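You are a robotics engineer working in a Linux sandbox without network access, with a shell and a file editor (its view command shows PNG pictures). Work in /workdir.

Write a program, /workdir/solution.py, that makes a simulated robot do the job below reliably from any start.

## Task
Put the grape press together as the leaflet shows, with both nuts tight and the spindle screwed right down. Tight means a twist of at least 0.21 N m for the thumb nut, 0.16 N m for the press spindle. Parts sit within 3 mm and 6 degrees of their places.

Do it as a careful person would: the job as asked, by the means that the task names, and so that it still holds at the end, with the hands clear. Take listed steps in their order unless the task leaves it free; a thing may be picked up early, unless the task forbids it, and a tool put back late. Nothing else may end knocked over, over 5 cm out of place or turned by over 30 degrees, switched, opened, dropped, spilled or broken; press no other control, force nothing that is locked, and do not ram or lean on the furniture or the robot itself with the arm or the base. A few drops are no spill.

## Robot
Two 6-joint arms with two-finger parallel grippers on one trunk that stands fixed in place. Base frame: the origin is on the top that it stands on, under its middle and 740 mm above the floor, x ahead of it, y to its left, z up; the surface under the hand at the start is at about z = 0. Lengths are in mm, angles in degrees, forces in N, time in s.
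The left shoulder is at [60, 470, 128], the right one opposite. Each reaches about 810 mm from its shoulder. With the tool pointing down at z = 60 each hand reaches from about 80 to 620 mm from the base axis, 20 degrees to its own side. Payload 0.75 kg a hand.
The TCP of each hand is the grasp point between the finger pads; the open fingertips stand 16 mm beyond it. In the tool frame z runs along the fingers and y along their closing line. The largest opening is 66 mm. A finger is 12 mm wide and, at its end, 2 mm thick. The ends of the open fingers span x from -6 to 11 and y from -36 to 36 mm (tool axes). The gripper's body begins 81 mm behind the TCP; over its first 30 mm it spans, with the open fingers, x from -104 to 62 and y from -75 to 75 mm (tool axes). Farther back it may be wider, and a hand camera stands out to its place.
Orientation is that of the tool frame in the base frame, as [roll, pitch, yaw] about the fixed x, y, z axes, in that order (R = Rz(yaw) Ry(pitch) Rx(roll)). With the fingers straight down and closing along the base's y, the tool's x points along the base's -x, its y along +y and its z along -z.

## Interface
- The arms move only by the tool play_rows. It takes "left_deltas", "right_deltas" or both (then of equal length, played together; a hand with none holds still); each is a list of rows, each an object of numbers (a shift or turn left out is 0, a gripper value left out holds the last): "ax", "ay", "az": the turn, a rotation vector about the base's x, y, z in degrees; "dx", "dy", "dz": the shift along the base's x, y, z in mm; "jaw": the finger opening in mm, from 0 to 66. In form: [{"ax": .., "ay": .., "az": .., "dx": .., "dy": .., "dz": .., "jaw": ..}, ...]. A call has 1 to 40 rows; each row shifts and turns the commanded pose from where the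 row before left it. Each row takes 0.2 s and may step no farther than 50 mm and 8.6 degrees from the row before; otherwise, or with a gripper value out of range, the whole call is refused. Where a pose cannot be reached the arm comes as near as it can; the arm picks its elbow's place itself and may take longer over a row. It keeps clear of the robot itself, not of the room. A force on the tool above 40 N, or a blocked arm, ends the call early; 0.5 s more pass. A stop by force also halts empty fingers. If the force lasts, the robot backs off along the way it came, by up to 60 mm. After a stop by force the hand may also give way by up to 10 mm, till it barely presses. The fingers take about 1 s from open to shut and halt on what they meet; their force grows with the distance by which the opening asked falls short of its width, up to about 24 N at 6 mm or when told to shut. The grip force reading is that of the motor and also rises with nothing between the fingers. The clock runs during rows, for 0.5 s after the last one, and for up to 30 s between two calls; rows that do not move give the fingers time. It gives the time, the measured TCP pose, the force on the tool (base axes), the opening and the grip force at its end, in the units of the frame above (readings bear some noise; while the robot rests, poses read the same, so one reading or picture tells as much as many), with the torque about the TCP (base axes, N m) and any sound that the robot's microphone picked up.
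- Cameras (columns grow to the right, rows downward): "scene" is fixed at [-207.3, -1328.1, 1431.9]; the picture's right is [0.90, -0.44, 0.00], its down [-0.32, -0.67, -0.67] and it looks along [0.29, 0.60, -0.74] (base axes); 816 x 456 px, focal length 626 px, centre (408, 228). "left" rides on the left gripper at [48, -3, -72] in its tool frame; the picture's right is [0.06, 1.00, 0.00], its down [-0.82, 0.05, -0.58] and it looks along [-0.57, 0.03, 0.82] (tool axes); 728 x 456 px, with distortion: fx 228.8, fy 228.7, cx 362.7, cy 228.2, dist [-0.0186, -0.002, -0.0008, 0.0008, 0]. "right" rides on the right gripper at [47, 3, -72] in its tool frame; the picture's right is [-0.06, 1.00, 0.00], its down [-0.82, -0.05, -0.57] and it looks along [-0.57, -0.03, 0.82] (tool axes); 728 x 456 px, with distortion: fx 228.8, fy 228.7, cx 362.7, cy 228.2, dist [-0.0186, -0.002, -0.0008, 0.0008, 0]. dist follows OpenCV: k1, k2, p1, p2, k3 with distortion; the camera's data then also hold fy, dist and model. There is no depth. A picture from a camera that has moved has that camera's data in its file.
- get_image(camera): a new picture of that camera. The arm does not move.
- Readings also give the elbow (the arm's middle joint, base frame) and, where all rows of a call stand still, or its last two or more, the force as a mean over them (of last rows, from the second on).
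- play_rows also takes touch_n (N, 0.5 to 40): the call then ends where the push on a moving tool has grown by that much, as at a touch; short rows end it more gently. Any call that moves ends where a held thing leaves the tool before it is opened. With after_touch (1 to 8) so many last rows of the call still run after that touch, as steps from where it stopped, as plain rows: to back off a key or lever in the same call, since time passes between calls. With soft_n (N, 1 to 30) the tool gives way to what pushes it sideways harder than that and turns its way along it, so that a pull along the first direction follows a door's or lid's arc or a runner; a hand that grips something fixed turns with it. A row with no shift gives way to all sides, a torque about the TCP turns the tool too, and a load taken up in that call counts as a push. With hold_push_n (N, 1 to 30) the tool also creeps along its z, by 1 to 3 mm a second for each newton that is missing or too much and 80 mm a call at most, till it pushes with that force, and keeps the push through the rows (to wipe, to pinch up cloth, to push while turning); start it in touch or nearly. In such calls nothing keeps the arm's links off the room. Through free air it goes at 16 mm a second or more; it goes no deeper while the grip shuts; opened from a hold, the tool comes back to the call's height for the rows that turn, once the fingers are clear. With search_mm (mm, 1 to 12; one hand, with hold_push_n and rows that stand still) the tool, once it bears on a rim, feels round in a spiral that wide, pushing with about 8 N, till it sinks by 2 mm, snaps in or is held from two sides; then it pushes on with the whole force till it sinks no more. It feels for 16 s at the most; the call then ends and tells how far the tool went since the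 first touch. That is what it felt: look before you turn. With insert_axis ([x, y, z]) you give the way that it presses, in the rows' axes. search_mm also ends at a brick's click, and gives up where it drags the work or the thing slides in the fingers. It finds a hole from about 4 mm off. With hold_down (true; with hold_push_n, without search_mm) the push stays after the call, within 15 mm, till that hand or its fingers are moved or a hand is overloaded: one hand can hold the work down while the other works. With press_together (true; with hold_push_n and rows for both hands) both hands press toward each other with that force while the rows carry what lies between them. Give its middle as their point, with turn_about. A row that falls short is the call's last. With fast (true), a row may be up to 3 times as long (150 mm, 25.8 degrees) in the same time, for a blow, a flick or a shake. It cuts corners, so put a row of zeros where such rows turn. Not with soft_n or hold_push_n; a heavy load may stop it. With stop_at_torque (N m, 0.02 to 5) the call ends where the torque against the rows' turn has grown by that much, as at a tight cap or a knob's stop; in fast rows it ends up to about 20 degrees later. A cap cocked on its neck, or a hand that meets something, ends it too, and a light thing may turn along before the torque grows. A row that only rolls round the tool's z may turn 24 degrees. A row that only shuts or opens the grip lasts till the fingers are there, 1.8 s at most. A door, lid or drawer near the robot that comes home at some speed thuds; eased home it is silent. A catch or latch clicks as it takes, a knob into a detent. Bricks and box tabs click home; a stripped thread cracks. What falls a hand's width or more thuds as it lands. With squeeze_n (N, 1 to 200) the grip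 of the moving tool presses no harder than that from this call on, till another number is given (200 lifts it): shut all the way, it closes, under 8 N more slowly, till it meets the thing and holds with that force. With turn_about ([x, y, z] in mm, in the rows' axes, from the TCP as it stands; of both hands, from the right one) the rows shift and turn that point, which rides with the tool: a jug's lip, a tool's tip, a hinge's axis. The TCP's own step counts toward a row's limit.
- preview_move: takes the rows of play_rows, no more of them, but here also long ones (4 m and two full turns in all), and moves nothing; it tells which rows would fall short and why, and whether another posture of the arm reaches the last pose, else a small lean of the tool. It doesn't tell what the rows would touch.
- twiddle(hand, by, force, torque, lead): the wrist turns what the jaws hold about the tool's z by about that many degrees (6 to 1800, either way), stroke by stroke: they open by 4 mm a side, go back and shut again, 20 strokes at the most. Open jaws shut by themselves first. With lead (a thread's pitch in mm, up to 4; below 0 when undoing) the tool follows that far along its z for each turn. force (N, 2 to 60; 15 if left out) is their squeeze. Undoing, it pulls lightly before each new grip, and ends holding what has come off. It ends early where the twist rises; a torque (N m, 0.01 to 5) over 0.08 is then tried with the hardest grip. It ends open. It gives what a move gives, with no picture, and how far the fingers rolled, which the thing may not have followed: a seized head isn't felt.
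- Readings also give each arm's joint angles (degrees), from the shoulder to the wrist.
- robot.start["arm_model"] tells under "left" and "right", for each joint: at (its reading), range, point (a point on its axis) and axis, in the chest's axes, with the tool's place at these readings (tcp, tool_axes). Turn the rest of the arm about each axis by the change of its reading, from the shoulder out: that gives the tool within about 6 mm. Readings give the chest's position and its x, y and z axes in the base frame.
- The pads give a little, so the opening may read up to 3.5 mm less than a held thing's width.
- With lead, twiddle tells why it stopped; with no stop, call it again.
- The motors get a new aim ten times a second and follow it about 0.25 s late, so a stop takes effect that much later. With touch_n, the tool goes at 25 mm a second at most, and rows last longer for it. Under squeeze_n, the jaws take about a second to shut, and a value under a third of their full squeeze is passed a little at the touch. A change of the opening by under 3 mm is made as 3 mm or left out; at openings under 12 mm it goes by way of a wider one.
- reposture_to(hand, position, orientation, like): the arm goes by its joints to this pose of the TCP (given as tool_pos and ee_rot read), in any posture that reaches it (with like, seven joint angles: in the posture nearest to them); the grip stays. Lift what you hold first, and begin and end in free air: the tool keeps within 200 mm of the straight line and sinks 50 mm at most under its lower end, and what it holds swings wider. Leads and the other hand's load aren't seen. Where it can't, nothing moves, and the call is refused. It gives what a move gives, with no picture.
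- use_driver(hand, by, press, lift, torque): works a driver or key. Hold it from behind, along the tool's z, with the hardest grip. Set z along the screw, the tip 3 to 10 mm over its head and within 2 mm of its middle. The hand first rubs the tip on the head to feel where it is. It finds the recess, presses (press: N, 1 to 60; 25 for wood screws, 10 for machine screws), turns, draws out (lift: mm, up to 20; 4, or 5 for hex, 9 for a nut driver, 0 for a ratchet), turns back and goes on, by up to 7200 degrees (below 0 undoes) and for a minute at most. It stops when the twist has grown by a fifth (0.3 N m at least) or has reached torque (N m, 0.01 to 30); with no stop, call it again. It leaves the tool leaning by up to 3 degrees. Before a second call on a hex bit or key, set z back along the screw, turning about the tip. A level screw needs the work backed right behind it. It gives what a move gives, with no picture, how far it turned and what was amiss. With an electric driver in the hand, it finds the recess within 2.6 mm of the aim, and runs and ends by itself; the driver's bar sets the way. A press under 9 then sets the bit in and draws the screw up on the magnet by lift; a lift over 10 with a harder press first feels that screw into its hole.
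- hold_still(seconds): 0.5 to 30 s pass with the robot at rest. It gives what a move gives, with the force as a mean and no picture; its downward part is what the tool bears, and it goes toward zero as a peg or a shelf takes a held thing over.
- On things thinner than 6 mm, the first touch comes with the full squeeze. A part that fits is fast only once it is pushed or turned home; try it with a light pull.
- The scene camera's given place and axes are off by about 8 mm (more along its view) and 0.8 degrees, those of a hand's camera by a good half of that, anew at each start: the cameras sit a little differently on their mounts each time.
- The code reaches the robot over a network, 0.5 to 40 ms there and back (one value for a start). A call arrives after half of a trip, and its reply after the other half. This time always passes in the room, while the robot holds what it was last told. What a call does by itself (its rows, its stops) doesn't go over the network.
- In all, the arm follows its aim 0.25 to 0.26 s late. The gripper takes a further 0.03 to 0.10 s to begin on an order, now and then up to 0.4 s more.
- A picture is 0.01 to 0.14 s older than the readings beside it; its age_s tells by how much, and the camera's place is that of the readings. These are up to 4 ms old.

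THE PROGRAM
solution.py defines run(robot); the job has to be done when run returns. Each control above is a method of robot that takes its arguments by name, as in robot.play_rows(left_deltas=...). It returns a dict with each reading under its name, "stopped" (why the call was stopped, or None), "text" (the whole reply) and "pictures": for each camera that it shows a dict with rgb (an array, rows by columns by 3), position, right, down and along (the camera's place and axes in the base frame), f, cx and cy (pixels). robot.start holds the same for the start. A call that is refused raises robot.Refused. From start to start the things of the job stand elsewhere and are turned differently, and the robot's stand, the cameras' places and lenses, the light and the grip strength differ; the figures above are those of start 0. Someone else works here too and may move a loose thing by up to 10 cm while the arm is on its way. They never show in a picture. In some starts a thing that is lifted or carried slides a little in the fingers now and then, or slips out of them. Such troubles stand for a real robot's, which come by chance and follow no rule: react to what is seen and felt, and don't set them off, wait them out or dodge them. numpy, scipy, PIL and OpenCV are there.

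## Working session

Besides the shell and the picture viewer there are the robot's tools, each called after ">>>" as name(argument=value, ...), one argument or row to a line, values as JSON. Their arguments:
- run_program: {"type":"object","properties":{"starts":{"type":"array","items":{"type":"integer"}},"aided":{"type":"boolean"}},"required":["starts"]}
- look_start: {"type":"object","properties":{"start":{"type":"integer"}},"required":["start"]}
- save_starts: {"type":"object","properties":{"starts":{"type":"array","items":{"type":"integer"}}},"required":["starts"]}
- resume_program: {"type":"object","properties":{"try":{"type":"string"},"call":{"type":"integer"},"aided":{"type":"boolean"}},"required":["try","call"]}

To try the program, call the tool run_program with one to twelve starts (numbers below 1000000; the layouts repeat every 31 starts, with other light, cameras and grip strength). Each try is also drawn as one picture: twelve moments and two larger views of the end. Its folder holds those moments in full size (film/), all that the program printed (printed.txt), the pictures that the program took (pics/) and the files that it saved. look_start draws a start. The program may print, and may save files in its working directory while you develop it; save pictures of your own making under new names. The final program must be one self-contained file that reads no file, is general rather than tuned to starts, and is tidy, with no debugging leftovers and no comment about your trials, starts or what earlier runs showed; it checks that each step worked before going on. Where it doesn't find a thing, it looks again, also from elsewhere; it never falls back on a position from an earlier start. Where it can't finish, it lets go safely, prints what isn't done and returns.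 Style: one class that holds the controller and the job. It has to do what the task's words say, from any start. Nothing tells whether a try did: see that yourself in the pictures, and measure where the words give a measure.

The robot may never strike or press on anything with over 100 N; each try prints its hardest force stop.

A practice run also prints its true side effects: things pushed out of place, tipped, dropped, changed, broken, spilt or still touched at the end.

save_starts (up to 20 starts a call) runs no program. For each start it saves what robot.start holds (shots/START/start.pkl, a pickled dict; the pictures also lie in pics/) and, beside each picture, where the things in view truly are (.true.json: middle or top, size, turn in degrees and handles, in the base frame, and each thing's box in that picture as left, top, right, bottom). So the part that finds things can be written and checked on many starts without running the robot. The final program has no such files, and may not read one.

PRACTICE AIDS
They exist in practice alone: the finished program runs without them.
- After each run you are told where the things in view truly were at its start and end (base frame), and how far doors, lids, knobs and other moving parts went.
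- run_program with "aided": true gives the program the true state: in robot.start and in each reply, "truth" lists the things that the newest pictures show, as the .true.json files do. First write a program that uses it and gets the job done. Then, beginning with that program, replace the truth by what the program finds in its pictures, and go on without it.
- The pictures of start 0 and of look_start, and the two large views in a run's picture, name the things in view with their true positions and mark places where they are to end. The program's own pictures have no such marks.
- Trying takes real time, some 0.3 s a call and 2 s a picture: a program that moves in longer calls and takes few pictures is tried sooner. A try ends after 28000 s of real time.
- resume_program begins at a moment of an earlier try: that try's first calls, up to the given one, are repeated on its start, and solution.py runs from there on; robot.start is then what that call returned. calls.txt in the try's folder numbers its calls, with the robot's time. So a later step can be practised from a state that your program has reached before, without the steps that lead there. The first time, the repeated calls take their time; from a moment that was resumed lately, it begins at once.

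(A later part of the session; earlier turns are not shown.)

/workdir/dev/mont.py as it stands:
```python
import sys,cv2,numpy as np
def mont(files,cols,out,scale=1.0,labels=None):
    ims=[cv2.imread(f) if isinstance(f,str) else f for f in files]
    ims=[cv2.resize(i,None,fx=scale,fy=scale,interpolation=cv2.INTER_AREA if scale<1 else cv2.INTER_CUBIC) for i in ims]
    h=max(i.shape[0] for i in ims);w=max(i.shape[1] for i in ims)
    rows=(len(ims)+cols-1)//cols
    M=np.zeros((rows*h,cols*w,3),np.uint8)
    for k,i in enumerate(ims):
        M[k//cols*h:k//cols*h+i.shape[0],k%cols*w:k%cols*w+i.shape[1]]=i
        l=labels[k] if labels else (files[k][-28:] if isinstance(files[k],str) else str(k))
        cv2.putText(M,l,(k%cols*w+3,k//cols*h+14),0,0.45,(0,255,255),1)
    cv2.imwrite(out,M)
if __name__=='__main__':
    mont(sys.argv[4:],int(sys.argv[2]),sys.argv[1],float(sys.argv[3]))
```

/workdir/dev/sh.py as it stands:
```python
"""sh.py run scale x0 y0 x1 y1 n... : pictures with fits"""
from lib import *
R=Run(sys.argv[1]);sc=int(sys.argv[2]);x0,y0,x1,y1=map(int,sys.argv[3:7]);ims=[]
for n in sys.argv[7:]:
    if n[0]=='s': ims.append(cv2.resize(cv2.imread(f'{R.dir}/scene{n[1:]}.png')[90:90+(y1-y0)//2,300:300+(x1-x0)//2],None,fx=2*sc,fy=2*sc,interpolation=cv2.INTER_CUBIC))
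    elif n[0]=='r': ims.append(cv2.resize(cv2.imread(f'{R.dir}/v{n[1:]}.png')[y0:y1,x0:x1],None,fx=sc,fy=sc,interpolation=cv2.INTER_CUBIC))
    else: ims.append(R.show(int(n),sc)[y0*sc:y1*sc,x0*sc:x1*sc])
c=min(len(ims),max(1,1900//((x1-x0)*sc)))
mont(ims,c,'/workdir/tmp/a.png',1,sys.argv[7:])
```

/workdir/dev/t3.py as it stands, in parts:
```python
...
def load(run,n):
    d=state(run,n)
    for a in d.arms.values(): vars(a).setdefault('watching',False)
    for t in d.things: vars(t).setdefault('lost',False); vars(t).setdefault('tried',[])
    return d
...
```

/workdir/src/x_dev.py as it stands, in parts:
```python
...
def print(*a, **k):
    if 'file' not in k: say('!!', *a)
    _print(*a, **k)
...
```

```bash
cd /workdir/dev; pkill -f rmock; awk '/== thumb nut call 965/,0' ../runs/041_start12/log.txt | grep -v "oak stave" | cut -c1-200 | awk '/fit/{c++; if(c>14) next} {if($0!~/fit/) c=0; print}' | head -90; ls ../runs/041_start12/v9[6-9]* ../runs/041_start12/v10??.png | xargs -n1 basename | tr '\n' ' '
```

```text
== thumb nut call 965 t=1502 cpu=356
      truth {'name': 'grape press pan', 'centre': [340.0, -76.0, 94.0], 'yaw': -4.0, 'tilt': 0, 'foot_top_z': [0.0, 188.0]}
966 pick thumb nut left at [  8.9 180.2  -2.2] w 30 tilt 42 cost 6.1 to [451.  -70.  177.5]
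967 reposture_to  | 
    fit 970 group 0.73/1.00 d [ 0.4 -0.7  0.   0.   0.3  0. ] at [  9.3 179.5   0. ]
    fit 974 NUT 0.66/1.00 d [ 0.6 -0.3  0.3  0.2  0.3 -0. ] at [  8.7 179.2   0.3]
980   gap 27.6
    fit 982 NUT 0.74/0.63 d [-0.1  0.7 -1.  -2.  -2.2  0. ] at [456.4 -67.9 204.9]
    fit 982 group 0.33/0.06 d [-2.6 -0.5 -1.5 -0.2  0.  -0.4] at [334.  -61.9  -1.5]
    fit 982 group 0.36/0.08 d [ 2.2 -1.5  4.6  1.1  0.8 -1.8] at [338.7 -63.2   4.6]
982   sight False grip change [ 1.6  0.4 -0.  -0.1 -3.   0.1] on base [120.4   2.6 204.9  -1.4  -2.1   0.5] tilt 2.4
      truth {'name': 'grape press pan', 'centre': [340.0, -76.0, 94.0], 'yaw': -4.0, 'tilt': 0, 'foot_top_z': [0.0, 188.0]}
      truth {'name': 'thumb nut', 'centre': [460.0, -70.0, 212.0], 'yaw': 153.0, 'tilt': 3, 'foot_top_z': [204.0, 220.0]}
      truth {'name': 'thumb nut', 'centre': [226.0, -57.0, 175.0], 'yaw': -171.0, 'tilt': 0, 'foot_top_z': [168.0, 182.0]}
    fit 984 NUT 0.75/0.63 d [-0.1  0.7 -1.  -1.9 -2.2  0. ] at [456.2 -69.1 203.5]
    fit 984 group 0.34/0.06 d [-2.3 -1.  -2.5  0.1  0.1 -0.3] at [334.2 -62.4  -2.5]
    fit 984 group 0.43/0.07 d [ 0.4 -4.9  0.  -0.6 -0.4 -0.1] at [336.7 -66.5   0. ]
    fit 985 group 0.24/0.11 d [ 6.2 15.5  4.  -0.2  0.2  3.2] at [343.7 -46.5   4. ]
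985   sight False grip change [ 1.6  0.3 -0.  -0.2 -2.9  0.1] on base [120.2   1.3 203.5  -1.3  -2.1   0.5] tilt 2.4
      truth {'name': 'grape press pan', 'centre': [340.0, -76.0, 94.0], 'yaw': -4.0, 'tilt': 0, 'foot_top_z': [0.0, 188.0]}
      truth {'name': 'thumb nut', 'centre': [460.0, -71.0, 210.0], 'yaw': 153.0, 'tilt': 3, 'foot_top_z': [202.0, 218.0]}
      truth {'name': 'thumb nut', 'centre': [226.0, -57.0, 175.0], 'yaw': -171.0, 'tilt': 0, 'foot_top_z': [168.0, 182.0]}
!! Setback: the pan is not where it was.
985 RECOVER
== trouble call 985 t=1538 cpu=370
    fit 990 NUT 0.68/0.62 d [ 0.4 -0.4 -0.9 -0.   3.3  0. ] at [308.1 129.1  18.9]
990   sight True grip change [ 1.5  0.3 -0.  -0.  -3.3  0. ] on base  tilt 0.4
      truth {'name': 'grape press pan', 'centre': [340.0, -76.0, 94.0], 'yaw': -4.0, 'tilt': 0, 'foot_top_z': [0.0, 188.0]}
      truth {'name': 'thumb nut', 'centre': [314.0, 127.0, 25.0], 'yaw': 22.0, 'tilt': 0, 'foot_top_z': [18.0, 32.0]}
      truth {'name': 'thumb nut', 'centre': [226.0, -57.0, 175.0], 'yaw': -171.0, 'tilt': 0, 'foot_top_z': [168.0, 182.0]}
992   height 1.2 of 0 off [ 1.8 -1.2] F [-10.7, 9.0, 6.9] gap 26.8
    fit 999 PAN 0.48/0.21 d [-1.3 -2.  -0.6 -0.1 -0.1 -0.4] at [335.2 -63.4  -0.6]
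    fit 999 PAN 0.33/0.21 d [ 3.6  1.2  0.6 -0.  -0.   1.2] at [340.3 -61.1   0.6]
    fit 999 PAN 0.31/0.17 d [ 2.5  0.7  1.1  0.  -0.4 -0.4] at [339.  -60.6   1.1]
    fit 999 PAN 0.27/0.25 d [ 3.6  1.3 -0.3 -0.2 -0.4  0.1] at [340.4 -61.4  -0.3]
    fit 999 PAN 0.27/0.17 d [ 2.6  0.3 -0.  -0.1  0.3 -0.7] at [339.  -60.7  -0. ]
    fit 1001 PAN 0.48/0.37 d [-0.3  1.1 -0.5  0.7  0.7  0.8] at [336.4 -60.4  -0.5]
    fit 1001 PAN 0.36/0.33 d [-0.1  0.9 -0.5 -0.3 -0.4  0.3] at [336.7 -60.7  -0.5]
    fit 1001 PAN 0.36/0.35 d [ 0.3  0.7 -0.2 -0.5 -0.1 -1.4] at [336.8 -60.8  -0.2]
    fit 1001 PAN 0.34/0.34 d [ 0.4  0.7 -0.7  0.1 -0.   0.3] at [337.2 -61.   -0.7]
    fit 1001 PAN 0.29/0.39 d [ 0.3  0.1 -1.  -1.3 -0.3 -1.7] at [336.8 -61.4  -1. ]
    fit 1003 PAN 0.48/0.36 d [-0.9 -1.2 -1.4  0.6  0.  -0.7] at [335.6 -62.7  -1.4]
    fit 1003 PAN 0.42/0.35 d [ 0.2  1.   1.1 -0.   0.7  2.9] at [337.  -60.6   1.1]
    fit 1003 PAN 0.34/0.36 d [-0.1  1.3  0.8 -0.3 -0.5 -0.8] at [336.4 -60.3   0.8]
    fit 1003 PAN 0.36/0.41 d [-0.1  1.2  0.6 -0.6  0.   1.6] at [336.9 -60.4   0.6]
!! Setback: the pan was not seen again.
1003 RECOVER
== trouble call 1003 t=1589 cpu=386
    fit 1006 PAN 0.50/0.23 d [-1.2 -1.9 -0.2  0.1  0.  -0.4] at [335.2 -63.4  -0.2]
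    fit 1006 PAN 0.36/0.21 d [ 3.7  1.5  2.   0.2 -0.2  0.9] at [340.6 -60.8   2. ]
    fit 1006 PAN 0.27/0.23 d [ 1.   0.   0.5  0.2 -0.4 -0.6] at [337.6 -61.5   0.5]
    fit 1006 PAN 0.28/0.24 d [ 3.5  1.7 -0.5 -0.  -0.5  0. ] at [340.4 -61.1  -0.5]
    fit 1006 PAN 0.27/0.22 d [ 2.3  4.3 -0.5 -0.3 -0.   1.2] at [338.  -56.9  -0.5]
    fit 1008 PAN 0.48/0.37 d [ 0.   1.3 -0.5  0.8  0.7  0.7] at [336.7 -60.2  -0.5]
    fit 1008 PAN 0.33/0.34 d [-4.5  2.4 -1.6  0.1  0.2 -0.5] at [332.6 -58.2  -1.6]
    fit 1008 PAN 0.33/0.35 d [ 0.9  0.8  0.7  0.1 -0.  -1.4] at [337.5 -60.7   0.7]
    fit 1008 PAN 0.30/0.33 d [-6.7  0.5  1.4 -0.2  0.1  0.8] at [330.4 -59.    1.4]
    fit 1008 PAN 0.25/0.40 d [ 0.4  0.5 -0.9 -0.8 -0.1 -1.1] at [336.9 -61.   -0.9]
    fit 1010 PAN 0.49/0.37 d [-1.1 -0.5 -0.5  0.7  0.1 -0.8] at [335.4 -62.   -0.5]
    fit 1010 PAN 0.38/0.35 d [ 0.   1.4  0.   0.3  0.3 -0.2] at [336.9 -60.2   0. ]
    fit 1010 PAN 0.39/0.37 d [ 0.7  1.1 -0.6  0.1 -0.5  0.1] at [337.2 -60.4  -0.6]
    fit 1010 PAN 0.33/0.40 d [ 0.6  1.4 -0.3  0.8  0.1 -0.6] at [337.6 -60.4  -0.3]
!! Setback: the pan was not seen again.
1010 RECOVER
== trouble call 1010 t=1610 cpu=402
    fit 1013 PAN 0.47/0.23 d [-1.2 -1.8 -0.2  0.   0.  -0.5] at [335.3 -63.3  -0.2]
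    fit 1013 PAN 0.31/0.21 d [ 2.2  5.2  0.   1.  -0.6  1.7] at [339.8 -56.9   0. ]
    fit 1013 PAN 0.32/0.21 d [ 0.2  3.6  0.3  0.2 -0.4 -0.1] at [336.5 -58.    0.3]
    fit 1013 PAN 0.27/0.25 d [-5.8  1.3  1.1  0.1 -0.1  0.5] at [331.5 -58.4   1.1]
    fit 1013 PAN 0.26/0.21 d [ 2.8  4.5 -1.  -0.2 -0.1  1.4] at [338.5 -56.6  -1. ]
    fit 1015 PAN 0.48/0.38 d [-0.1  1.  -0.4  0.6  0.7  0.8] at [336.6 -60.6  -0.4]
    fit 1015 PAN 0.36/0.34 d [ 0.1  0.4 -1.4  0.  -0.1 -1. ] at [336.8 -61.2  -1.4]
    fit 1015 PAN 0.34/0.36 d [ 0.3  0.4 -1.  -0.5  0.2 -0.3] at [336.9 -61.2  -1. ]
    fit 1015 PAN 0.36/0.35 d [ 0.1  0.4 -0.9 -0.6 -0.4  0.4] at [336.8 -61.2  -0.9]
    fit 1015 PAN 0.29/0.39 d [ 0.6  1.  -0.7  0.5 -0.6  0.7] at [337.  -60.4  -0.7]
    fit 1017 PAN 0.46/0.37 d [-1.1 -1.2 -0.6  0.3 -0.1 -0.7] at [335.4 -62.7  -0.6]
    fit 1017 PAN 0.36/0.35 d [-0.2  1.   0.4 -0.3  0.6  2.1] at [336.6 -60.6   0.4]
    fit 1017 PAN 0.35/0.38 d [ 0.7  0.7 -1.1  0.1 -0.3  0.4] at [337.2 -60.8  -1.1]
    fit 1017 PAN 0.36/0.39 d [ 0.2  1.7  1.  -0.5 -0.5  0.5] at [337.3 -60.    1. ]
!! Setback: the pan was not seen again.
1017 RECOVER
== trouble call 1017 t=1631 cpu=417
    fit 1020 PAN 0.48/0.23 d [-1.3 -1.6 -0.2  0.1 -0.1 -0.5] at [335.2 -63.1  -0.2]
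    fit 1020 PAN 0.35/0.20 d [ 3.7  1.1 -0.5 -0.  -0.1  1. ] at [340.4 -61.3  -0.5]
    fit 1020 PAN 0.29/0.24 d [ 0.7 -0.7 -0.7 -0.1 -0.  -1. ] at [337.3 -62.2  -0.7]
    fit 1020 PAN 0.25/0.26 d [ 0.9 -0.2 -0.2  0.2 -0.4 -0.2] at [337.4 -62.   -0.2]
    fit 1020 PAN 0.23/0.19 d [ 2.9  0.5  0.9 -0.   0.3 -0.3] at [339.3 -60.5   0.9]
    fit 1022 PAN 0.48/0.37 d [ 0.1  0.8 -0.4  0.6  0.8  0.8] at [336.7 -60.7  -0.4]
    fit 1022 PAN 0.35/0.34 d [ 0.3  0.1 -1.4 -0.5 -0.3 -0.2] at [336.9 -61.5  -1.4]
    fit 1022 PAN 0.34/0.37 d [ 0.7  0.1 -0.8 -0.3 -0.  -1.1] at [337.3 -61.4  -0.8]
v1001.png v1003.png v1006.png v1008.png v1010.png v1013.png v1015.png v1017.png v1020.png v1022.png v1024.png v1027.png v1029.png v1031.png v970.png v974.png v982.png v984.png v985.png v990.png v999.png 
```

```bash
cd /workdir/dev; python sh.py 041_start12 1 0 0 728 456 982 985 r999 r1001; grep "crossbar" ../runs/041_start12/log.txt | awk '{print $5,$6,$7,$8,$9,$10,$11,$12}' | uniq | tail -8; python - <<'E'
import pickle
M,F=pickle.load(open('/workdir/runs/041_start12/meta.pkl','rb'))
last=None
for n,m in M.items():
    for t in m['truth'] or []:
        if 'crossbar' in t['name'] and n>835:
            s=(t['centre'],t['yaw'],t['tilt'],t['size'])
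            if s!=last: print(n,s)
            last=s
E
```

```text
848 ([341.0, -66.0, 164.0], 165.0, 0, [264.0, 32.0, 28.0])
932 ([341.0, -66.0, 164.0], 166.0, 0, [264.0, 32.0, 28.0])
937 ([341.0, -66.0, 164.0], 165.0, 0, [264.0, 32.0, 28.0])
```

View /workdir/tmp/a.png

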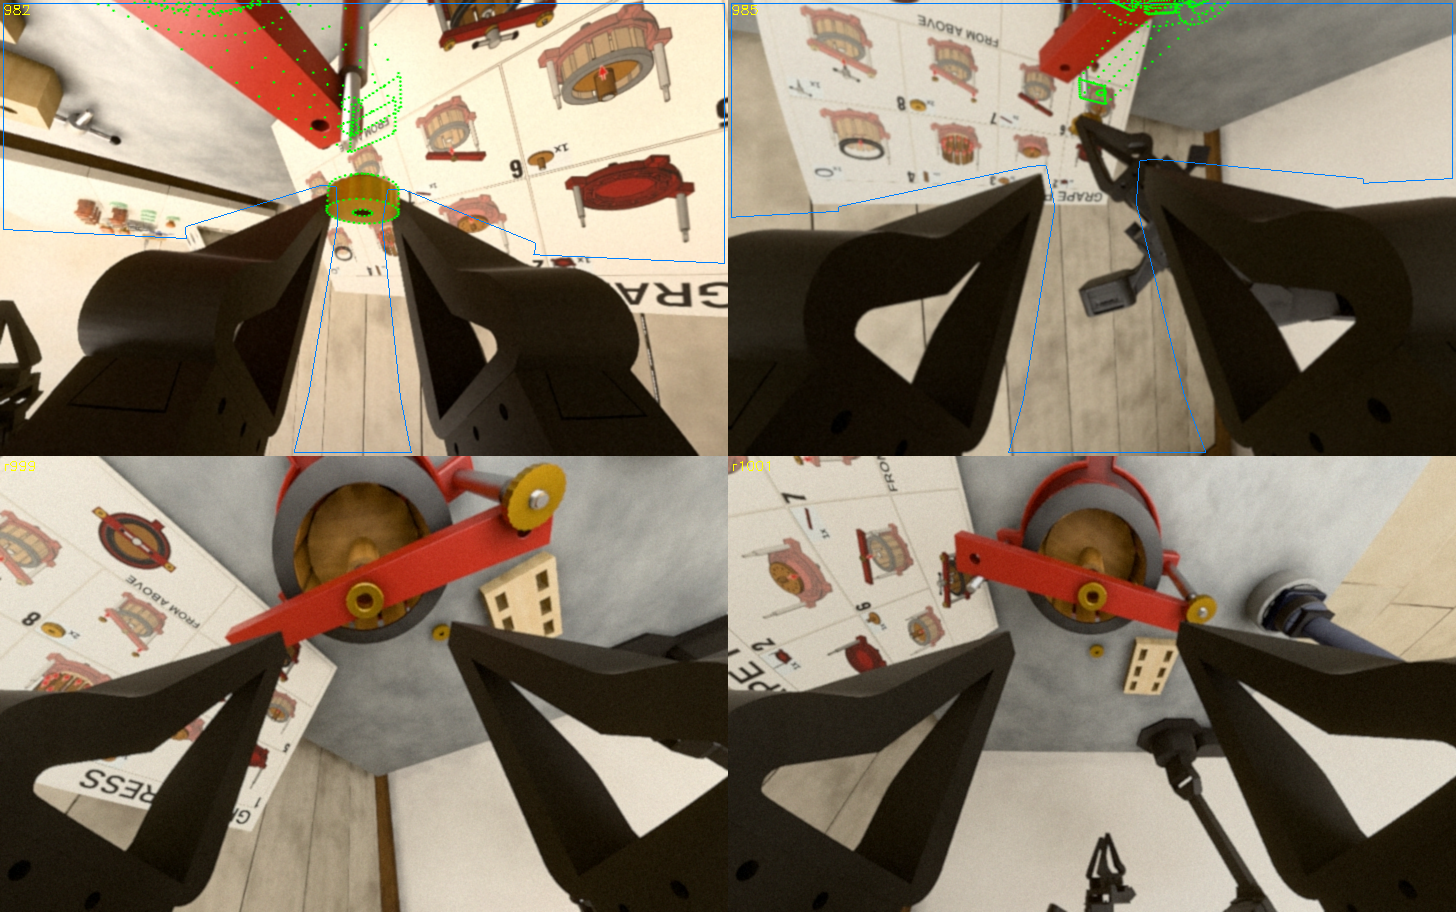

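```bash
cd /workdir/dev; awk '/== recovered/{c++} c==1' ../runs/041_start12/log.txt | awk '/== beam/{print; exit} {print}' | grep -v "oak stave\|grape press pan" | sed 's/lead \[.*//' | cut -c1-190 | tail -62; awk '$1>=826 && $1<=848' ../runs/041_start12/trace.txt | cut -c1-200
```

```text
    fit 795 BEAM 0.52/0.49 d [-2.4 -0.2 -0.8 -0.6 -0.  -0.2] at [428.4 267.5  -3.4]
800   gap 25.6
    fit 802 BEAM 0.50/0.29 d [ 1.1  0.2  2.   0.3 -0.5 -0.2] at [337.6 -61.2 206.5]
    fit 802 BEAM 0.53/0.29 d [-1.1  1.2  3.2  0.4  0.2 -1. ] at [335.4 -60.  207.7]
    fit 802 group 0.46/0.39 d [ 1.3 -0.4 -1.9 -0.4  0.1  0. ] at [337.8 -62.4  -1.9]
    fit 802 group 0.48/0.39 d [ 2.1 -0.3 -3.  -0.3  0.  -0. ] at [338.6 -62.4  -3. ]
802   sight False grip change [-1.6  0.5 -1.4 -0.3 -0.3  0.4] on base [ -1.   -0.4 207.    0.6   0.1   0. ] tilt 0.7
    fit 804 BEAM 0.50/0.29 d [ 1.1  0.1  2.   0.  -0.6 -0.1] at [337.5 -62.2 205.7]
    fit 804 BEAM 0.56/0.29 d [-2.6  1.2  1.4  0.3  0.9 -0.5] at [335.1 -60.6 207. ]
    fit 804 group 0.49/0.39 d [ 1.4 -0.2 -2.1 -0.3  0.2 -0.1] at [337.9 -62.3  -2.1]
    fit 804 group 0.50/0.40 d [ 2.  -0.2 -3.1 -0.3  0.1 -0. ] at [338.6 -62.3  -3.1]
    fit 805 group 0.60/0.46 d [-1.2 -1.9 -1.3 -1.1  0.8  1. ] at [335.2 -63.7  -1.3]
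    fit 805 BEAM 0.34/0.75 d [ 1.4  6.8  1.4 -1.1  0.   0. ] at [339.3 -54.4 206.2]
805   sight True grip change [-1.6  0.5 -1.4 -0.2 -0.5  0.2] on base [ -0.9  -1.3 206.2   0.4  -0.    0.2] tilt 0.6
    fit 807 BEAM 0.51/0.29 d [ 1.4 -0.7  1.8 -0.7 -0.7 -0.9] at [339.3 -61.3 190.4]
    fit 807 BEAM 0.54/0.29 d [-0.5  0.8  0.4  0.6 -0.3 -0.7] at [338.7 -59.6 191. ]
    fit 807 group 0.47/0.36 d [ 1.7 -0.2 -2.4 -0.2  0.1 -0.2] at [338.3 -62.3  -2.4]
    fit 807 group 0.49/0.37 d [ 2.8 -0.  -4.1 -0.  -0.  -0. ] at [339.4 -62.2  -4.1]
    fit 808 group 0.61/0.46 d [-1.9 -2.3 -2.2 -1.2  0.8  1.1] at [334.4 -64.   -2.2]
    fit 808 BEAM 0.36/0.78 d [ 1.4  3.2 -0.1  0.3  1.3 -2.8] at [340.  -57.4 188.5]
808   sight True grip change [-1.8  0.2 -1.   0.7 -0.9  0.7] on base [  0.9  -0.2 190.9   0.1   0.1  -0.5] tilt 0.7
809   line_up 1 calls; miss [-0.2 -0.1  0.1] ang [-0.2 -0.  -0.5] 
810   height 38.2 of 38.0 off [-1.2 -1.1] F [1.8, -3.2, 7.5] gap 25.6
811   height 38.0 of 38.0 off [-0.5 -2.4] F [3.4, -8.3, 14.9] gap 25.6
    fit 813 BEAM 0.50/0.29 d [ 1.8 -0.6  1.9 -0.7 -1.8  0.2] at [336.3 -61.5 190.5]
    fit 813 BEAM 0.59/0.29 d [-5.6  3.8  3.4  1.7  0.9  0.3] at [330.9 -57.2 193.8]
    fit 813 group 0.51/0.38 d [ 1.8 -0.3 -1.6 -0.2  0.1 -0.2] at [338.4 -62.4  -1.6]
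    fit 813 group 0.51/0.38 d [ 2.3 -0.3 -2.4 -0.2  0.1 -0.2] at [338.9 -62.4  -2.4]
    fit 814 group 0.61/0.46 d [-2.6 -2.2 -1.7 -1.2  0.8  1.1] at [333.8 -63.9  -1.7]
    fit 814 BEAM 0.40/0.80 d [ 3.  -2.   3.1 -1.   2.4 -3.5] at [337.7 -62.7 192.4]
814   sight True grip change [-1.7  0.2 -1.2 -0.3 -1.9 -0.1] on base [ -2.1  -0.6 191.    0.3  -1.1   0.3] tilt 0.6
823   line_up 9 calls; miss [-0.6  0.5 -1.8] ang [-1.1  0.2  0.9] 
824   height 38.2 of 38.0 off [ 0.2 -1.5] F [-8.8, 18.6, -5.4] gap 25.6
825   height 38.2 of 38.0 off [-0.1 -1. ] F [-3.3, 9.0, 1.7] gap 25.6
    fit 827 BEAM 0.42/0.29 d [ 1.9 -0.8  2.  -0.2 -1.5  0.3] at [337.6 -63.  197.4]
    fit 827 BEAM 0.48/0.30 d [ 0.  -0.3  0.4 -1.3 -1.2 -2. ] at [337.4 -63.1 197.7]
    fit 827 group 0.50/0.40 d [ 1.9 -0.4 -2.  -0.3  0.  -0.2] at [338.4 -62.5  -2. ]
    fit 827 group 0.51/0.40 d [ 2.6 -0.4 -3.1 -0.2 -0.1 -0.1] at [339.1 -62.6  -3.1]
    fit 828 group 0.61/0.45 d [-2.1 -2.7 -1.3 -1.2  0.8  1.1] at [334.2 -64.5  -1.3]
    fit 828 BEAM 0.41/0.79 d [ 5.7  0.7  0.5 -2.8  1.5 -4.1] at [342.  -62.3 196.9]
828   sight True grip change [-2.2 -0.  -1.1 -0.7 -1.4  0. ] on base [ -0.8  -2.1 197.9  -1.    0.1   0.9] tilt 1.5
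829   line_up 1 calls; miss [ 0.2  0.3 -0.3] ang [-0.7  0.3  0.8] 
830   height 26.8 of 38.0 off [1.4 1.5] F [-7.6, 16.7, -6.4] gap 25.6
831   height 20.7 of 38.0 off [1.4 2.3] F [6.6, -13.8, 9.7] gap 25.6
832   height 20.5 of 38.0 off [1.6 2.2] F [-2.9, 4.2, 20.1] gap 25.6
    fit 834 BEAM 0.31/0.31 d [ 0.2 -0.2 -0.3 -0.6 -0.5  0. ] at [335.8 -59.  190.9]
    fit 834 BEAM 0.40/0.37 d [-0.9  0.8 -8.5 -0.3 -2.3 -0.7] at [336.5 -58.9 184.7]
    fit 834 group 0.47/0.38 d [ 1.3 -0.1 -2.6 -0.1  0.  -0. ] at [337.9 -62.2  -2.6]
    fit 834 group 0.48/0.38 d [ 2.  -0.  -3.6 -0.  -0.   0. ] at [338.5 -62.1  -3.6]
    fit 835 group 0.62/0.44 d [-2.5 -2.  -2.  -1.2  0.9  1.1] at [333.9 -63.7  -2. ]
    fit 835 BEAM 0.35/0.77 d [ 2.9  3.1 -0.9 -0.3 -3.2  2.6] at [339.5 -56.  190.5]
835   sight True grip change [-2.2 -0.  -1.1 -0.7 -1.4  0. ] on base [ -1.1   1.2 193.7   0.3   0.5  -0.1] tilt 1.1
837   line_up 2 calls; miss [ 0.  -0.4  1. ] ang [-1.  -0.5 -0.7] 
838   height 33.7 of 38.0 off [1.5 0.1] F [-4.2, 12.5, -7.9] gap 25.6
839   height 29.5 of 38.0 off [ 1.6 -0.1] F [-3.2, 6.7, -3.5] gap 25.6
840   height 20.6 of 38.0 off [0.7 0.2] F [3.9, -10.2, 9.8] gap 25.6
841   height 0.5 of 38.0 off [-1.1 -2.3] F [2.3, -7.9, 14.9] gap 25.6
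    fit 848 group 0.60/0.45 d [ 0.6 -1.  -0.5  0.4  0.   1.1] at [337.1 -63.   -0.5]
    fit 848 BEAM 0.53/0.70 d [-0.1  0.7 -0.3  0.1 -0.9  0.1] at [337.  -63.1 149.3]
    fit 848 BEAM 0.51/0.70 d [-1.2  1.2 -4.3 -0.4 -1.  -0.3] at [336.  -62.6 151.2]
    fit 848 BEAM 0.26/0.67 d [-0.   0.   0.4 -0.5 -0.1 -1.4] at [337.1 -63.9 162.9]
== beam call 848 t=1222 cpu=316
826 play_ l 4 d [-3.8  8.9 46.7 -4.1 -1.8  0. ] p [337.6 -67.3 237. ] q [ 66.9  35.2  41.2 -13.1  76.5  30.5] F [9.2, -19.6, 4.4] T [0.17, 0.18, 0.02] g 25.6 33.0 
829 play_ l 1 d [ 2.1  2.4 -5.6  0.4  0.1  0.1] p [338.1 -65.2 232.2] q [ 66.7  34.5  43.2 -13.   75.4  30.5] F [8.4, -21.1, 4.4] T [0.24, 0.04, 0.07] g 25.6 33.1 
830 play_ l 4 d [  3.5  -8.1 -43.9   3.8   1.7   0. ] p [339.8 -65.5 215.8] q [ 66.6  35.6  44.  -13.2  75.1  29.9] F [-7.6, 16.7, -6.4] T [-0.09, -0.38, -0.16] g 25.6 32.9 
831 play_ l 8 d [-1.3  6.2 -4.1 -3.3 -1.  -0.4] p [339.  -62.3 209.7] q [ 66.3  30.8  54.5 -13.1  66.   31.7] F [6.6, -13.8, 9.7] T [0.16, 0.24, -0.15] g 25.6 32.9 
832 play_ l 8 d [  1.   -3.5 -34.2   2.5   1.1  -0.3] p [339.  -62.1 209.5] q [ 66.3  30.3  55.6 -13.3  64.9  31.9] F [-2.9, 4.2, 20.1] T [0.44, 0.15, 0.13] g 25.6 32.4 
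833 play_ l 6 d [-3.5 -2.8 61.6 -0.1 -1.  -0.2] p [337.8 -65.  232.7] q [ 66.7  35.4  41.3 -12.9  77.1  29. ] F [-7.1, 20.1, -12.3] T [-0.19, -0.03, -0.12] g 25.6 32.7 
836 play_ l 1 d [-3.7  7.2 21.4 -2.6 -1.3 -0.7] p [335.8 -64.5 232. ] q [ 66.8  33.9  44.4 -13.   74.8  29. ] F [9.1, -20.4, 3.9] T [0.19, 0.14, -0.01] g 25.6 32.9 
837 play_ l 1 d [ 3.7  0.5  5.9 -0.8 -0.3  0.3] p [336.5 -64.5 236.8] q [ 66.8  33.3  44.6 -13.2  74.2  29.3] F [7.0, -17.7, 2.1] T [0.21, 0.14, -0.02] g 25.6 32.9 
838 play_ l 4 d [  3.4  -7.8 -39.2   3.4   1.5   0. ] p [339.6 -66.1 222.7] q [ 66.5  34.6  44.7 -12.8  74.   29.1] F [-4.2, 12.5, -7.9] T [-0.2, -0.02, -0.06] g 25.6 33.2 
839 play_ l 4 d [ 0.4 -0.8 -4.9  0.4  0.2  0. ] p [339.9 -66.6 218.5] q [ 66.5  35.   44.7 -12.8  74.1  29.1] F [-3.2, 6.7, -3.5] T [0.02, 0.08, -0.01] g 25.6 33.6 
840 play_ l 9 d [ -3.5   3.6 -10.   -2.5  -0.9   0.3] p [337.8 -64.9 209.6] q [ 66.7  31.4  53.4 -13.8  66.6  31.1] F [3.9, -10.2, 9.8] T [0.34, 0.25, -0.1] g 25.6 33.6 
841 play_ l 8 d [  3.6  -2.  -33.6   2.5   1.   -0. ] p [336.4 -68.  189.5] q [ 66.9  32.6  55.  -13.8  65.   31.4] F [2.3, -7.9, 14.9] T [0.37, 0.3, -0.05] g 25.6 32.9 
842 play_ l 1 d [-4.3 -1.4 26.6 -2.5 -1.1 -0.7] p [336.4 -68.  189.6] q [ 66.9  32.5  55.1 -13.9  64.9  31.4] F [1.3, -0.4, -4.0] T [-0.19, -0.15, -0.05] g 25.6 33.4 
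843 play_ l 1 d [0 0 0 0 0 0] p [336.6 -68.8 189. ] q [ 66.9  32.5  55.3 -13.9  64.3  31.4] F [6.0, -15.4, 4.1] T [0.22, 0.13, 0.05] g 35.7 0.0 
844 play_ l 5 d [-10.3   7.7  17.3  -0.1  -0.   -0.3] p [327.4 -62.8 202. ] q [ 67.5  30.6  55.9 -13.7  66.2  31.6] F [1.7, -3.5, -2.4] T [-0.15, -0.17, -0.05] g 35.7 0.1 
845 play_ l 19 d [-32.9 477.9  74.1  15.5  23.8  22.7] p [297.1 416.9 304. ] q [ 12.5 -22.   97.5   0.2 101.8  -4.4] F [6.8, -2.4, 5.3] T [0.02, -0.25, 0.06] g 35.7 0.1 
846 play_ r 14 d [  -2.8 -228.1  -12.4  -43.7   40.6  -49.5] p [ 289.1 -421.1  300.7] q [ 11.2 -22.   98.2   1.  103.8  -1. ] F [-6.1, 0.3, -6.0] T [0.1, -0.18, 0.04] g 42.0 0.0 
847 play_ l 18 d [   2.2 -453.8   22.9  -14.6  -22.8  -22.9] p [296.8 -35.3 320.9] q [ 69.7  28.3  36.4 -13.6  87.7  28.6] F [-5.6, 15.9, -11.7] T [0.02, 0.06, -0.07] g 35.7 0.0 
```

```bash
cd /workdir/dev; python sh.py 041_start12 2 190 0 640 230 r593 r804 r827 r834 r805 r828 r835 848; python - <<'E'
import pickle
M,F=pickle.load(open('/workdir/runs/041_start12/meta.pkl','rb'))
last=None
for n,m in M.items():
    for t in m['truth'] or []:
        if 'crossbar' in t['name']:
            s=(t['centre'],t['yaw'],t['tilt'])
            if s!=last: print(n,s)
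            last=s
E
```

```text
785 ([435.0, 267.0, 33.0], 158.0, 1)
792 ([437.0, 265.0, 14.0], 158.0, 0)
802 ([342.0, -64.0, 220.0], 167.0, 1)
804 ([342.0, -65.0, 220.0], 167.0, 1)
805 ([342.0, -65.0, 219.0], 167.0, 1)
807 ([344.0, -63.0, 205.0], 167.0, 1)
808 ([344.0, -62.0, 205.0], 167.0, 1)
813 ([341.0, -63.0, 205.0], 167.0, 0)
814 ([340.0, -63.0, 209.0], 167.0, 1)
827 ([342.0, -64.0, 212.0], 167.0, 3)
828 ([342.0, -64.0, 213.0], 167.0, 3)
834 ([344.0, -62.0, 208.0], 167.0, 10)
835 ([344.0, -63.0, 208.0], 166.0, 10)
848 ([341.0, -66.0, 164.0], 165.0, 0)
932 ([341.0, -66.0, 164.0], 166.0, 0)
937 ([341.0, -66.0, 164.0], 165.0, 0)
```

View /workdir/tmp/a.png

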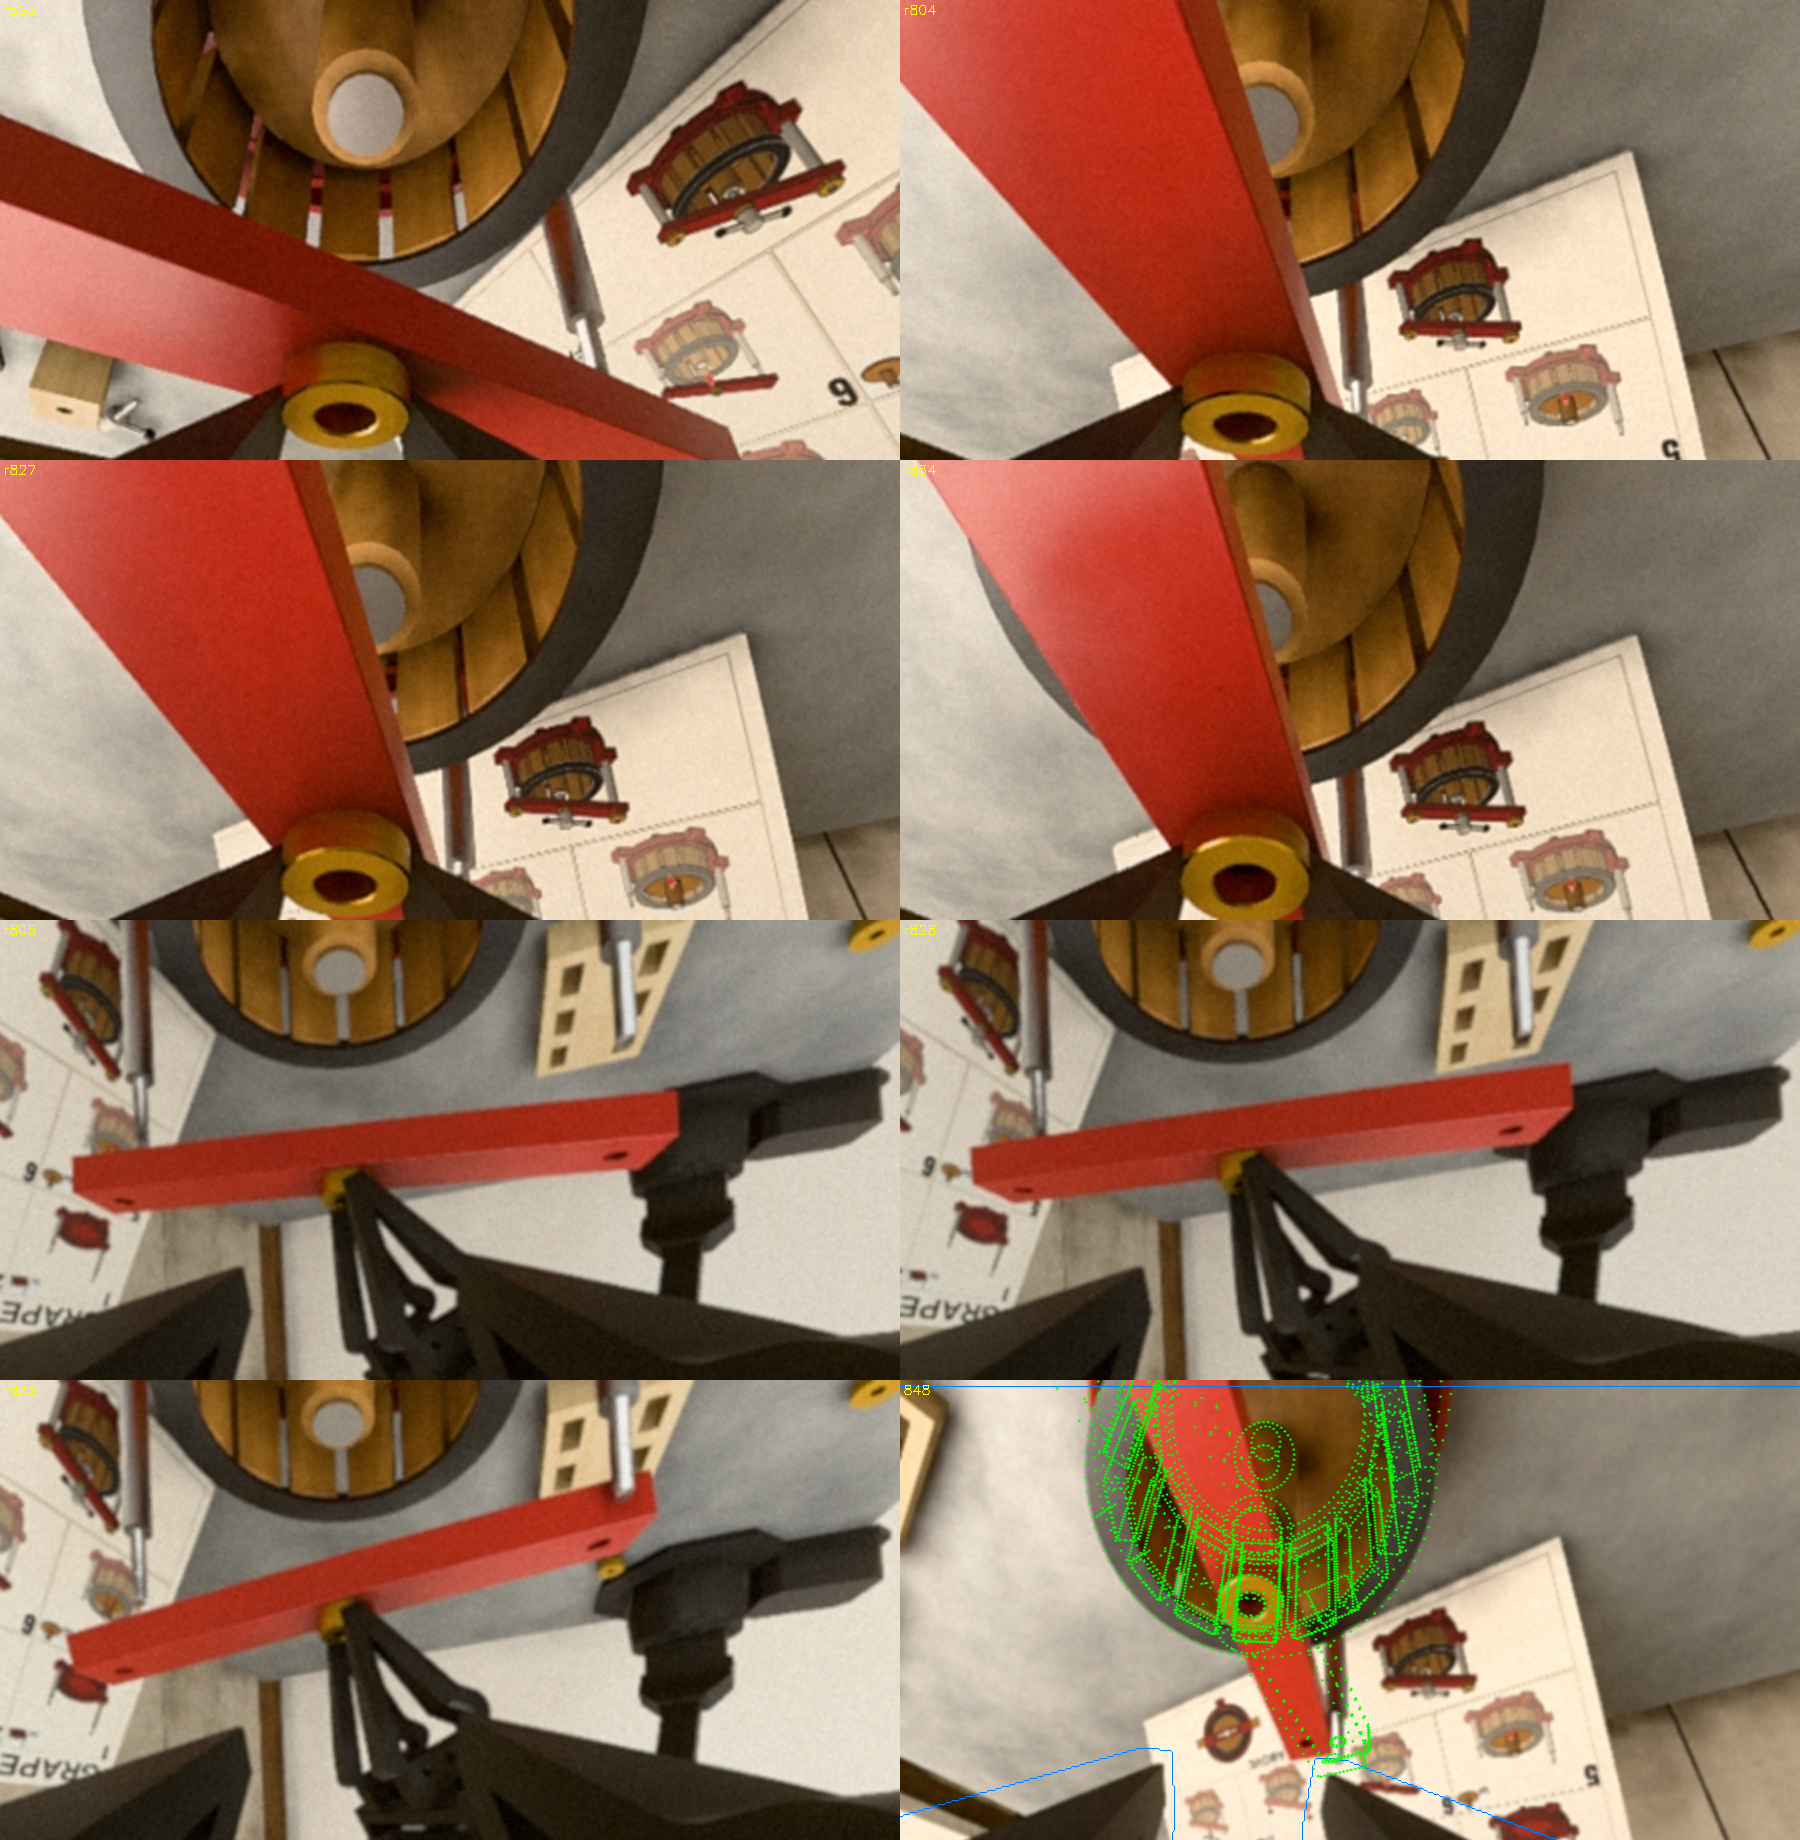

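```bash
cd /workdir/dev; cat lib.py; awk '/== pressing/,0' ../runs/041_start12/log.txt | grep "fit" | head -14 | cut -c1-130; grep "fit 78[5-9]\|fit 79[0-9]" ../runs/041_start12/log.txt | cut -c1-130; python sh.py 041_start12 1 0 0 728 300 582 586 593 792 795 804
```

```text
import sys,pickle,glob,time
src=''.join(open(f).read() for f in sorted(glob.glob('/workdir/src/[a-d]_*.py')))
exec(compile(src,'src','exec'))
from mont import mont
np.set_printoptions(linewidth=200,suppress=True,precision=2)
def reading(r,h):
    T=frame(r[h+'_tool_pos']);T[:3,:3]=Rotation.from_euler('xyz',r[h+'_ee_rot'],degrees=True).as_matrix();return T
def campose(p):
    T=frame(p['position']);T[:3,:3]=Rotation.from_matrix(np.c_[p['right'],p['down'],p['along']]).as_matrix();return T
def shots(f):
    L=pickle.load(open(f,'rb'));S=[];last=None
    for e in L:
        n,k,r=e[:3]
        if n=='get_image':
            h=k['camera']
            if h=='scene' or last is None: S.append(None);continue
            p=r['pictures'][h];T=reading(last,h)
            S.append(Record(side=h,pic=p,q=solve(h,T),gap=last[h+'_finger_gap'],mount=inverse(T)@campose(p),truth=r.get('truth',[])))
        elif 'left_tool_pos' in r: last=r
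    return S
def view(s,cal,mount=None):
    T=true_links(s.side,s.q,cal)[2]
    return make_view(s.pic,T@(s.mount if mount is None else mount)@frame(cal[15:18],cal[18:]),T,s.gap)
def draw(v,items,sc=1,col=(0,255,0)):
    im=cv2.resize(np.clip(v.image[...,::-1],0,255).astype(np.uint8),None,fx=sc,fy=sc,interpolation=cv2.INTER_CUBIC)
    c,_=cv2.findContours(v.free.astype(np.uint8),cv2.RETR_LIST,cv2.CHAIN_APPROX_SIMPLE);cv2.drawContours(im,[(x*sc).astype(int) for x in c],-1,(255,128,0))
    for sh,T in items:
        E=visible_edges(sh,carry(inverse(T),v.eye))
        for u in project(v,carry(T,E[:,:3])): cv2.circle(im,tuple(int(x) for x in (u*sc+(sc-1)/2)*16),10,col,-1,cv2.LINE_AA,4)
    return im
def ground(v,u,z):
    p=cv2.undistortPoints(np.array([[u]],float),np.array([[v.focal[0],0,v.centre[0]],[0,v.focal[1],v.centre[1]],[0,0,1]]),np.array(v.lens,float))[0,0]
    d=v.pose[:3,:3]@[*p,1];return v.eye+d*(z-v.eye[2])/d[2]
class Run:
    def __init__(s,name):
        s.dir=glob.glob(f'/workdir/runs/{name}*')[0]; s.meta,s.fits=pickle.load(open(s.dir+'/meta.pkl','rb'))
    def view(s,n):
        m=s.meta[n]; p=dict(m['pic'],rgb=cv2.imread(f'{s.dir}/v{n}.png')[...,::-1]); v=make_view(p,m['camera'],m['tool'],m['gap']); v.tool=m['tool']; v.grip=m['grip']; v.n=n; return v
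    def show(s,n,sc=1,only=None):
        v=s.view(n); items=[(globals()[f[2]] if f[1] is None else shape([],[f[1]]),f[4]) for f in s.fits if f[0]==n and (only is None or f[2]==only)]
        return draw(v,items,sc)
    fit 583 group 0.69/0.89 d [-1.   0.3 -1.5  0.2 -0.5 -0.4] at [229.1 406.   -1.5]
    fit 587 BEAM 0.48/0.66 d [ 0.8  0.5  0.3  0.4 -0.2 -0.1] at [229.4 405.1  -1.2]
    fit 593 BEAM 0.38/0.48 d [0.1 0.3 1.4 0.3 0.2 0. ] at [335.  -63.4 208.1]
    fit 593 BEAM 0.39/0.48 d [-0.1  0.6  1.6  0.3  0.3 -0.2] at [334.8 -63.1 208.3]
    fit 593 group 0.63/0.57 d [ 1.2  0.7 -0.7 -0.3  0.1 -1.2] at [337.4 -62.3  -0.7]
    fit 595 BEAM 0.31/0.50 d [ 0.5 -2.3  0.2 -1.3  1.4  0.6] at [337.1 -64.6 188.1]
    fit 595 BEAM 0.35/0.48 d [-2.4  3.9  2.   0.9  0.7 -0.1] at [335.  -57.9 191.3]
    fit 595 group 0.61/0.55 d [-0.2  0.3 -1.  -0.3  0.1 -0.1] at [337.2 -62.   -1. ]
    fit 600 BEAM 0.41/0.45 d [ 1.1 -0.2  0.8 -0.2 -1.2 -1. ] at [338.4 -60.9 187.7]
    fit 600 BEAM 0.38/0.49 d [-1.1  2.3  1.   0.2 -0.2 -0.5] at [336.6 -57.9 189.3]
    fit 600 group 0.64/0.54 d [-0.1 -0.2 -0.9 -0.3  0.1 -0. ] at [337.1 -62.2  -0.9]
    fit 613 BEAM 0.41/0.49 d [-0.2  0.2  1.4 -1.4  0.   0.3] at [338.2 -59.6 197.7]
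    fit 613 BEAM 0.43/0.42 d [-1.9  2.3  1.7 -0.5  0.6 -1.6] at [337.7 -57.7 198.8]
    fit 613 group 0.64/0.56 d [ 0.2  0.3 -1.  -0.2  0.1  0. ] at [337.4 -61.9  -1. ]
    fit 785 BEAM 0.32/0.48 d [ 0.5 -1.4  0.6 -1.9 -0.1 -0.2] at [428.9 271.2  19.5]
    fit 785 BEAM 0.36/0.45 d [-0.2  1.6  0.8  1.1 -0.4 -0.2] at [428.1 268.2  21.1]
    fit 792 group 0.79/0.75 d [-2.1  2.4 -2.6  0.  -0.4  8.3] at [430.6 266.9  -2.6]
    fit 795 BEAM 0.52/0.49 d [-2.4 -0.2 -0.8 -0.6 -0.  -0.2] at [428.4 267.5  -3.4]Traceback (most recent call last):
  File "/workdir/dev/sh.py", line 7, in <module>
    else: ims.append(R.show(int(n),sc)[y0*sc:y1*sc,x0*sc:x1*sc])
                     ~~~~~~^^^^^^^^^^^
  File "/workdir/dev/lib.py", line 40, in show
    v=s.view(n); items=[(globals()[f[2]] if f[1] is None else shape([],[f[1]]),f[4]) for f in s.fits if f[0]==n and (only is None or f[2]==only)]
  File "/workdir/dev/lib.py", line 38, in view
    m=s.meta[n]; p=dict(m['pic'],rgb=cv2.imread(f'{s.dir}/v{n}.png')[...,::-1]); v=make_view(p,m['camera'],m['tool'],m['gap']); v.tool=m['tool']; v.grip=m['grip']; v.n=n; return v
      ~~~~~~^^^
KeyError: 582
```

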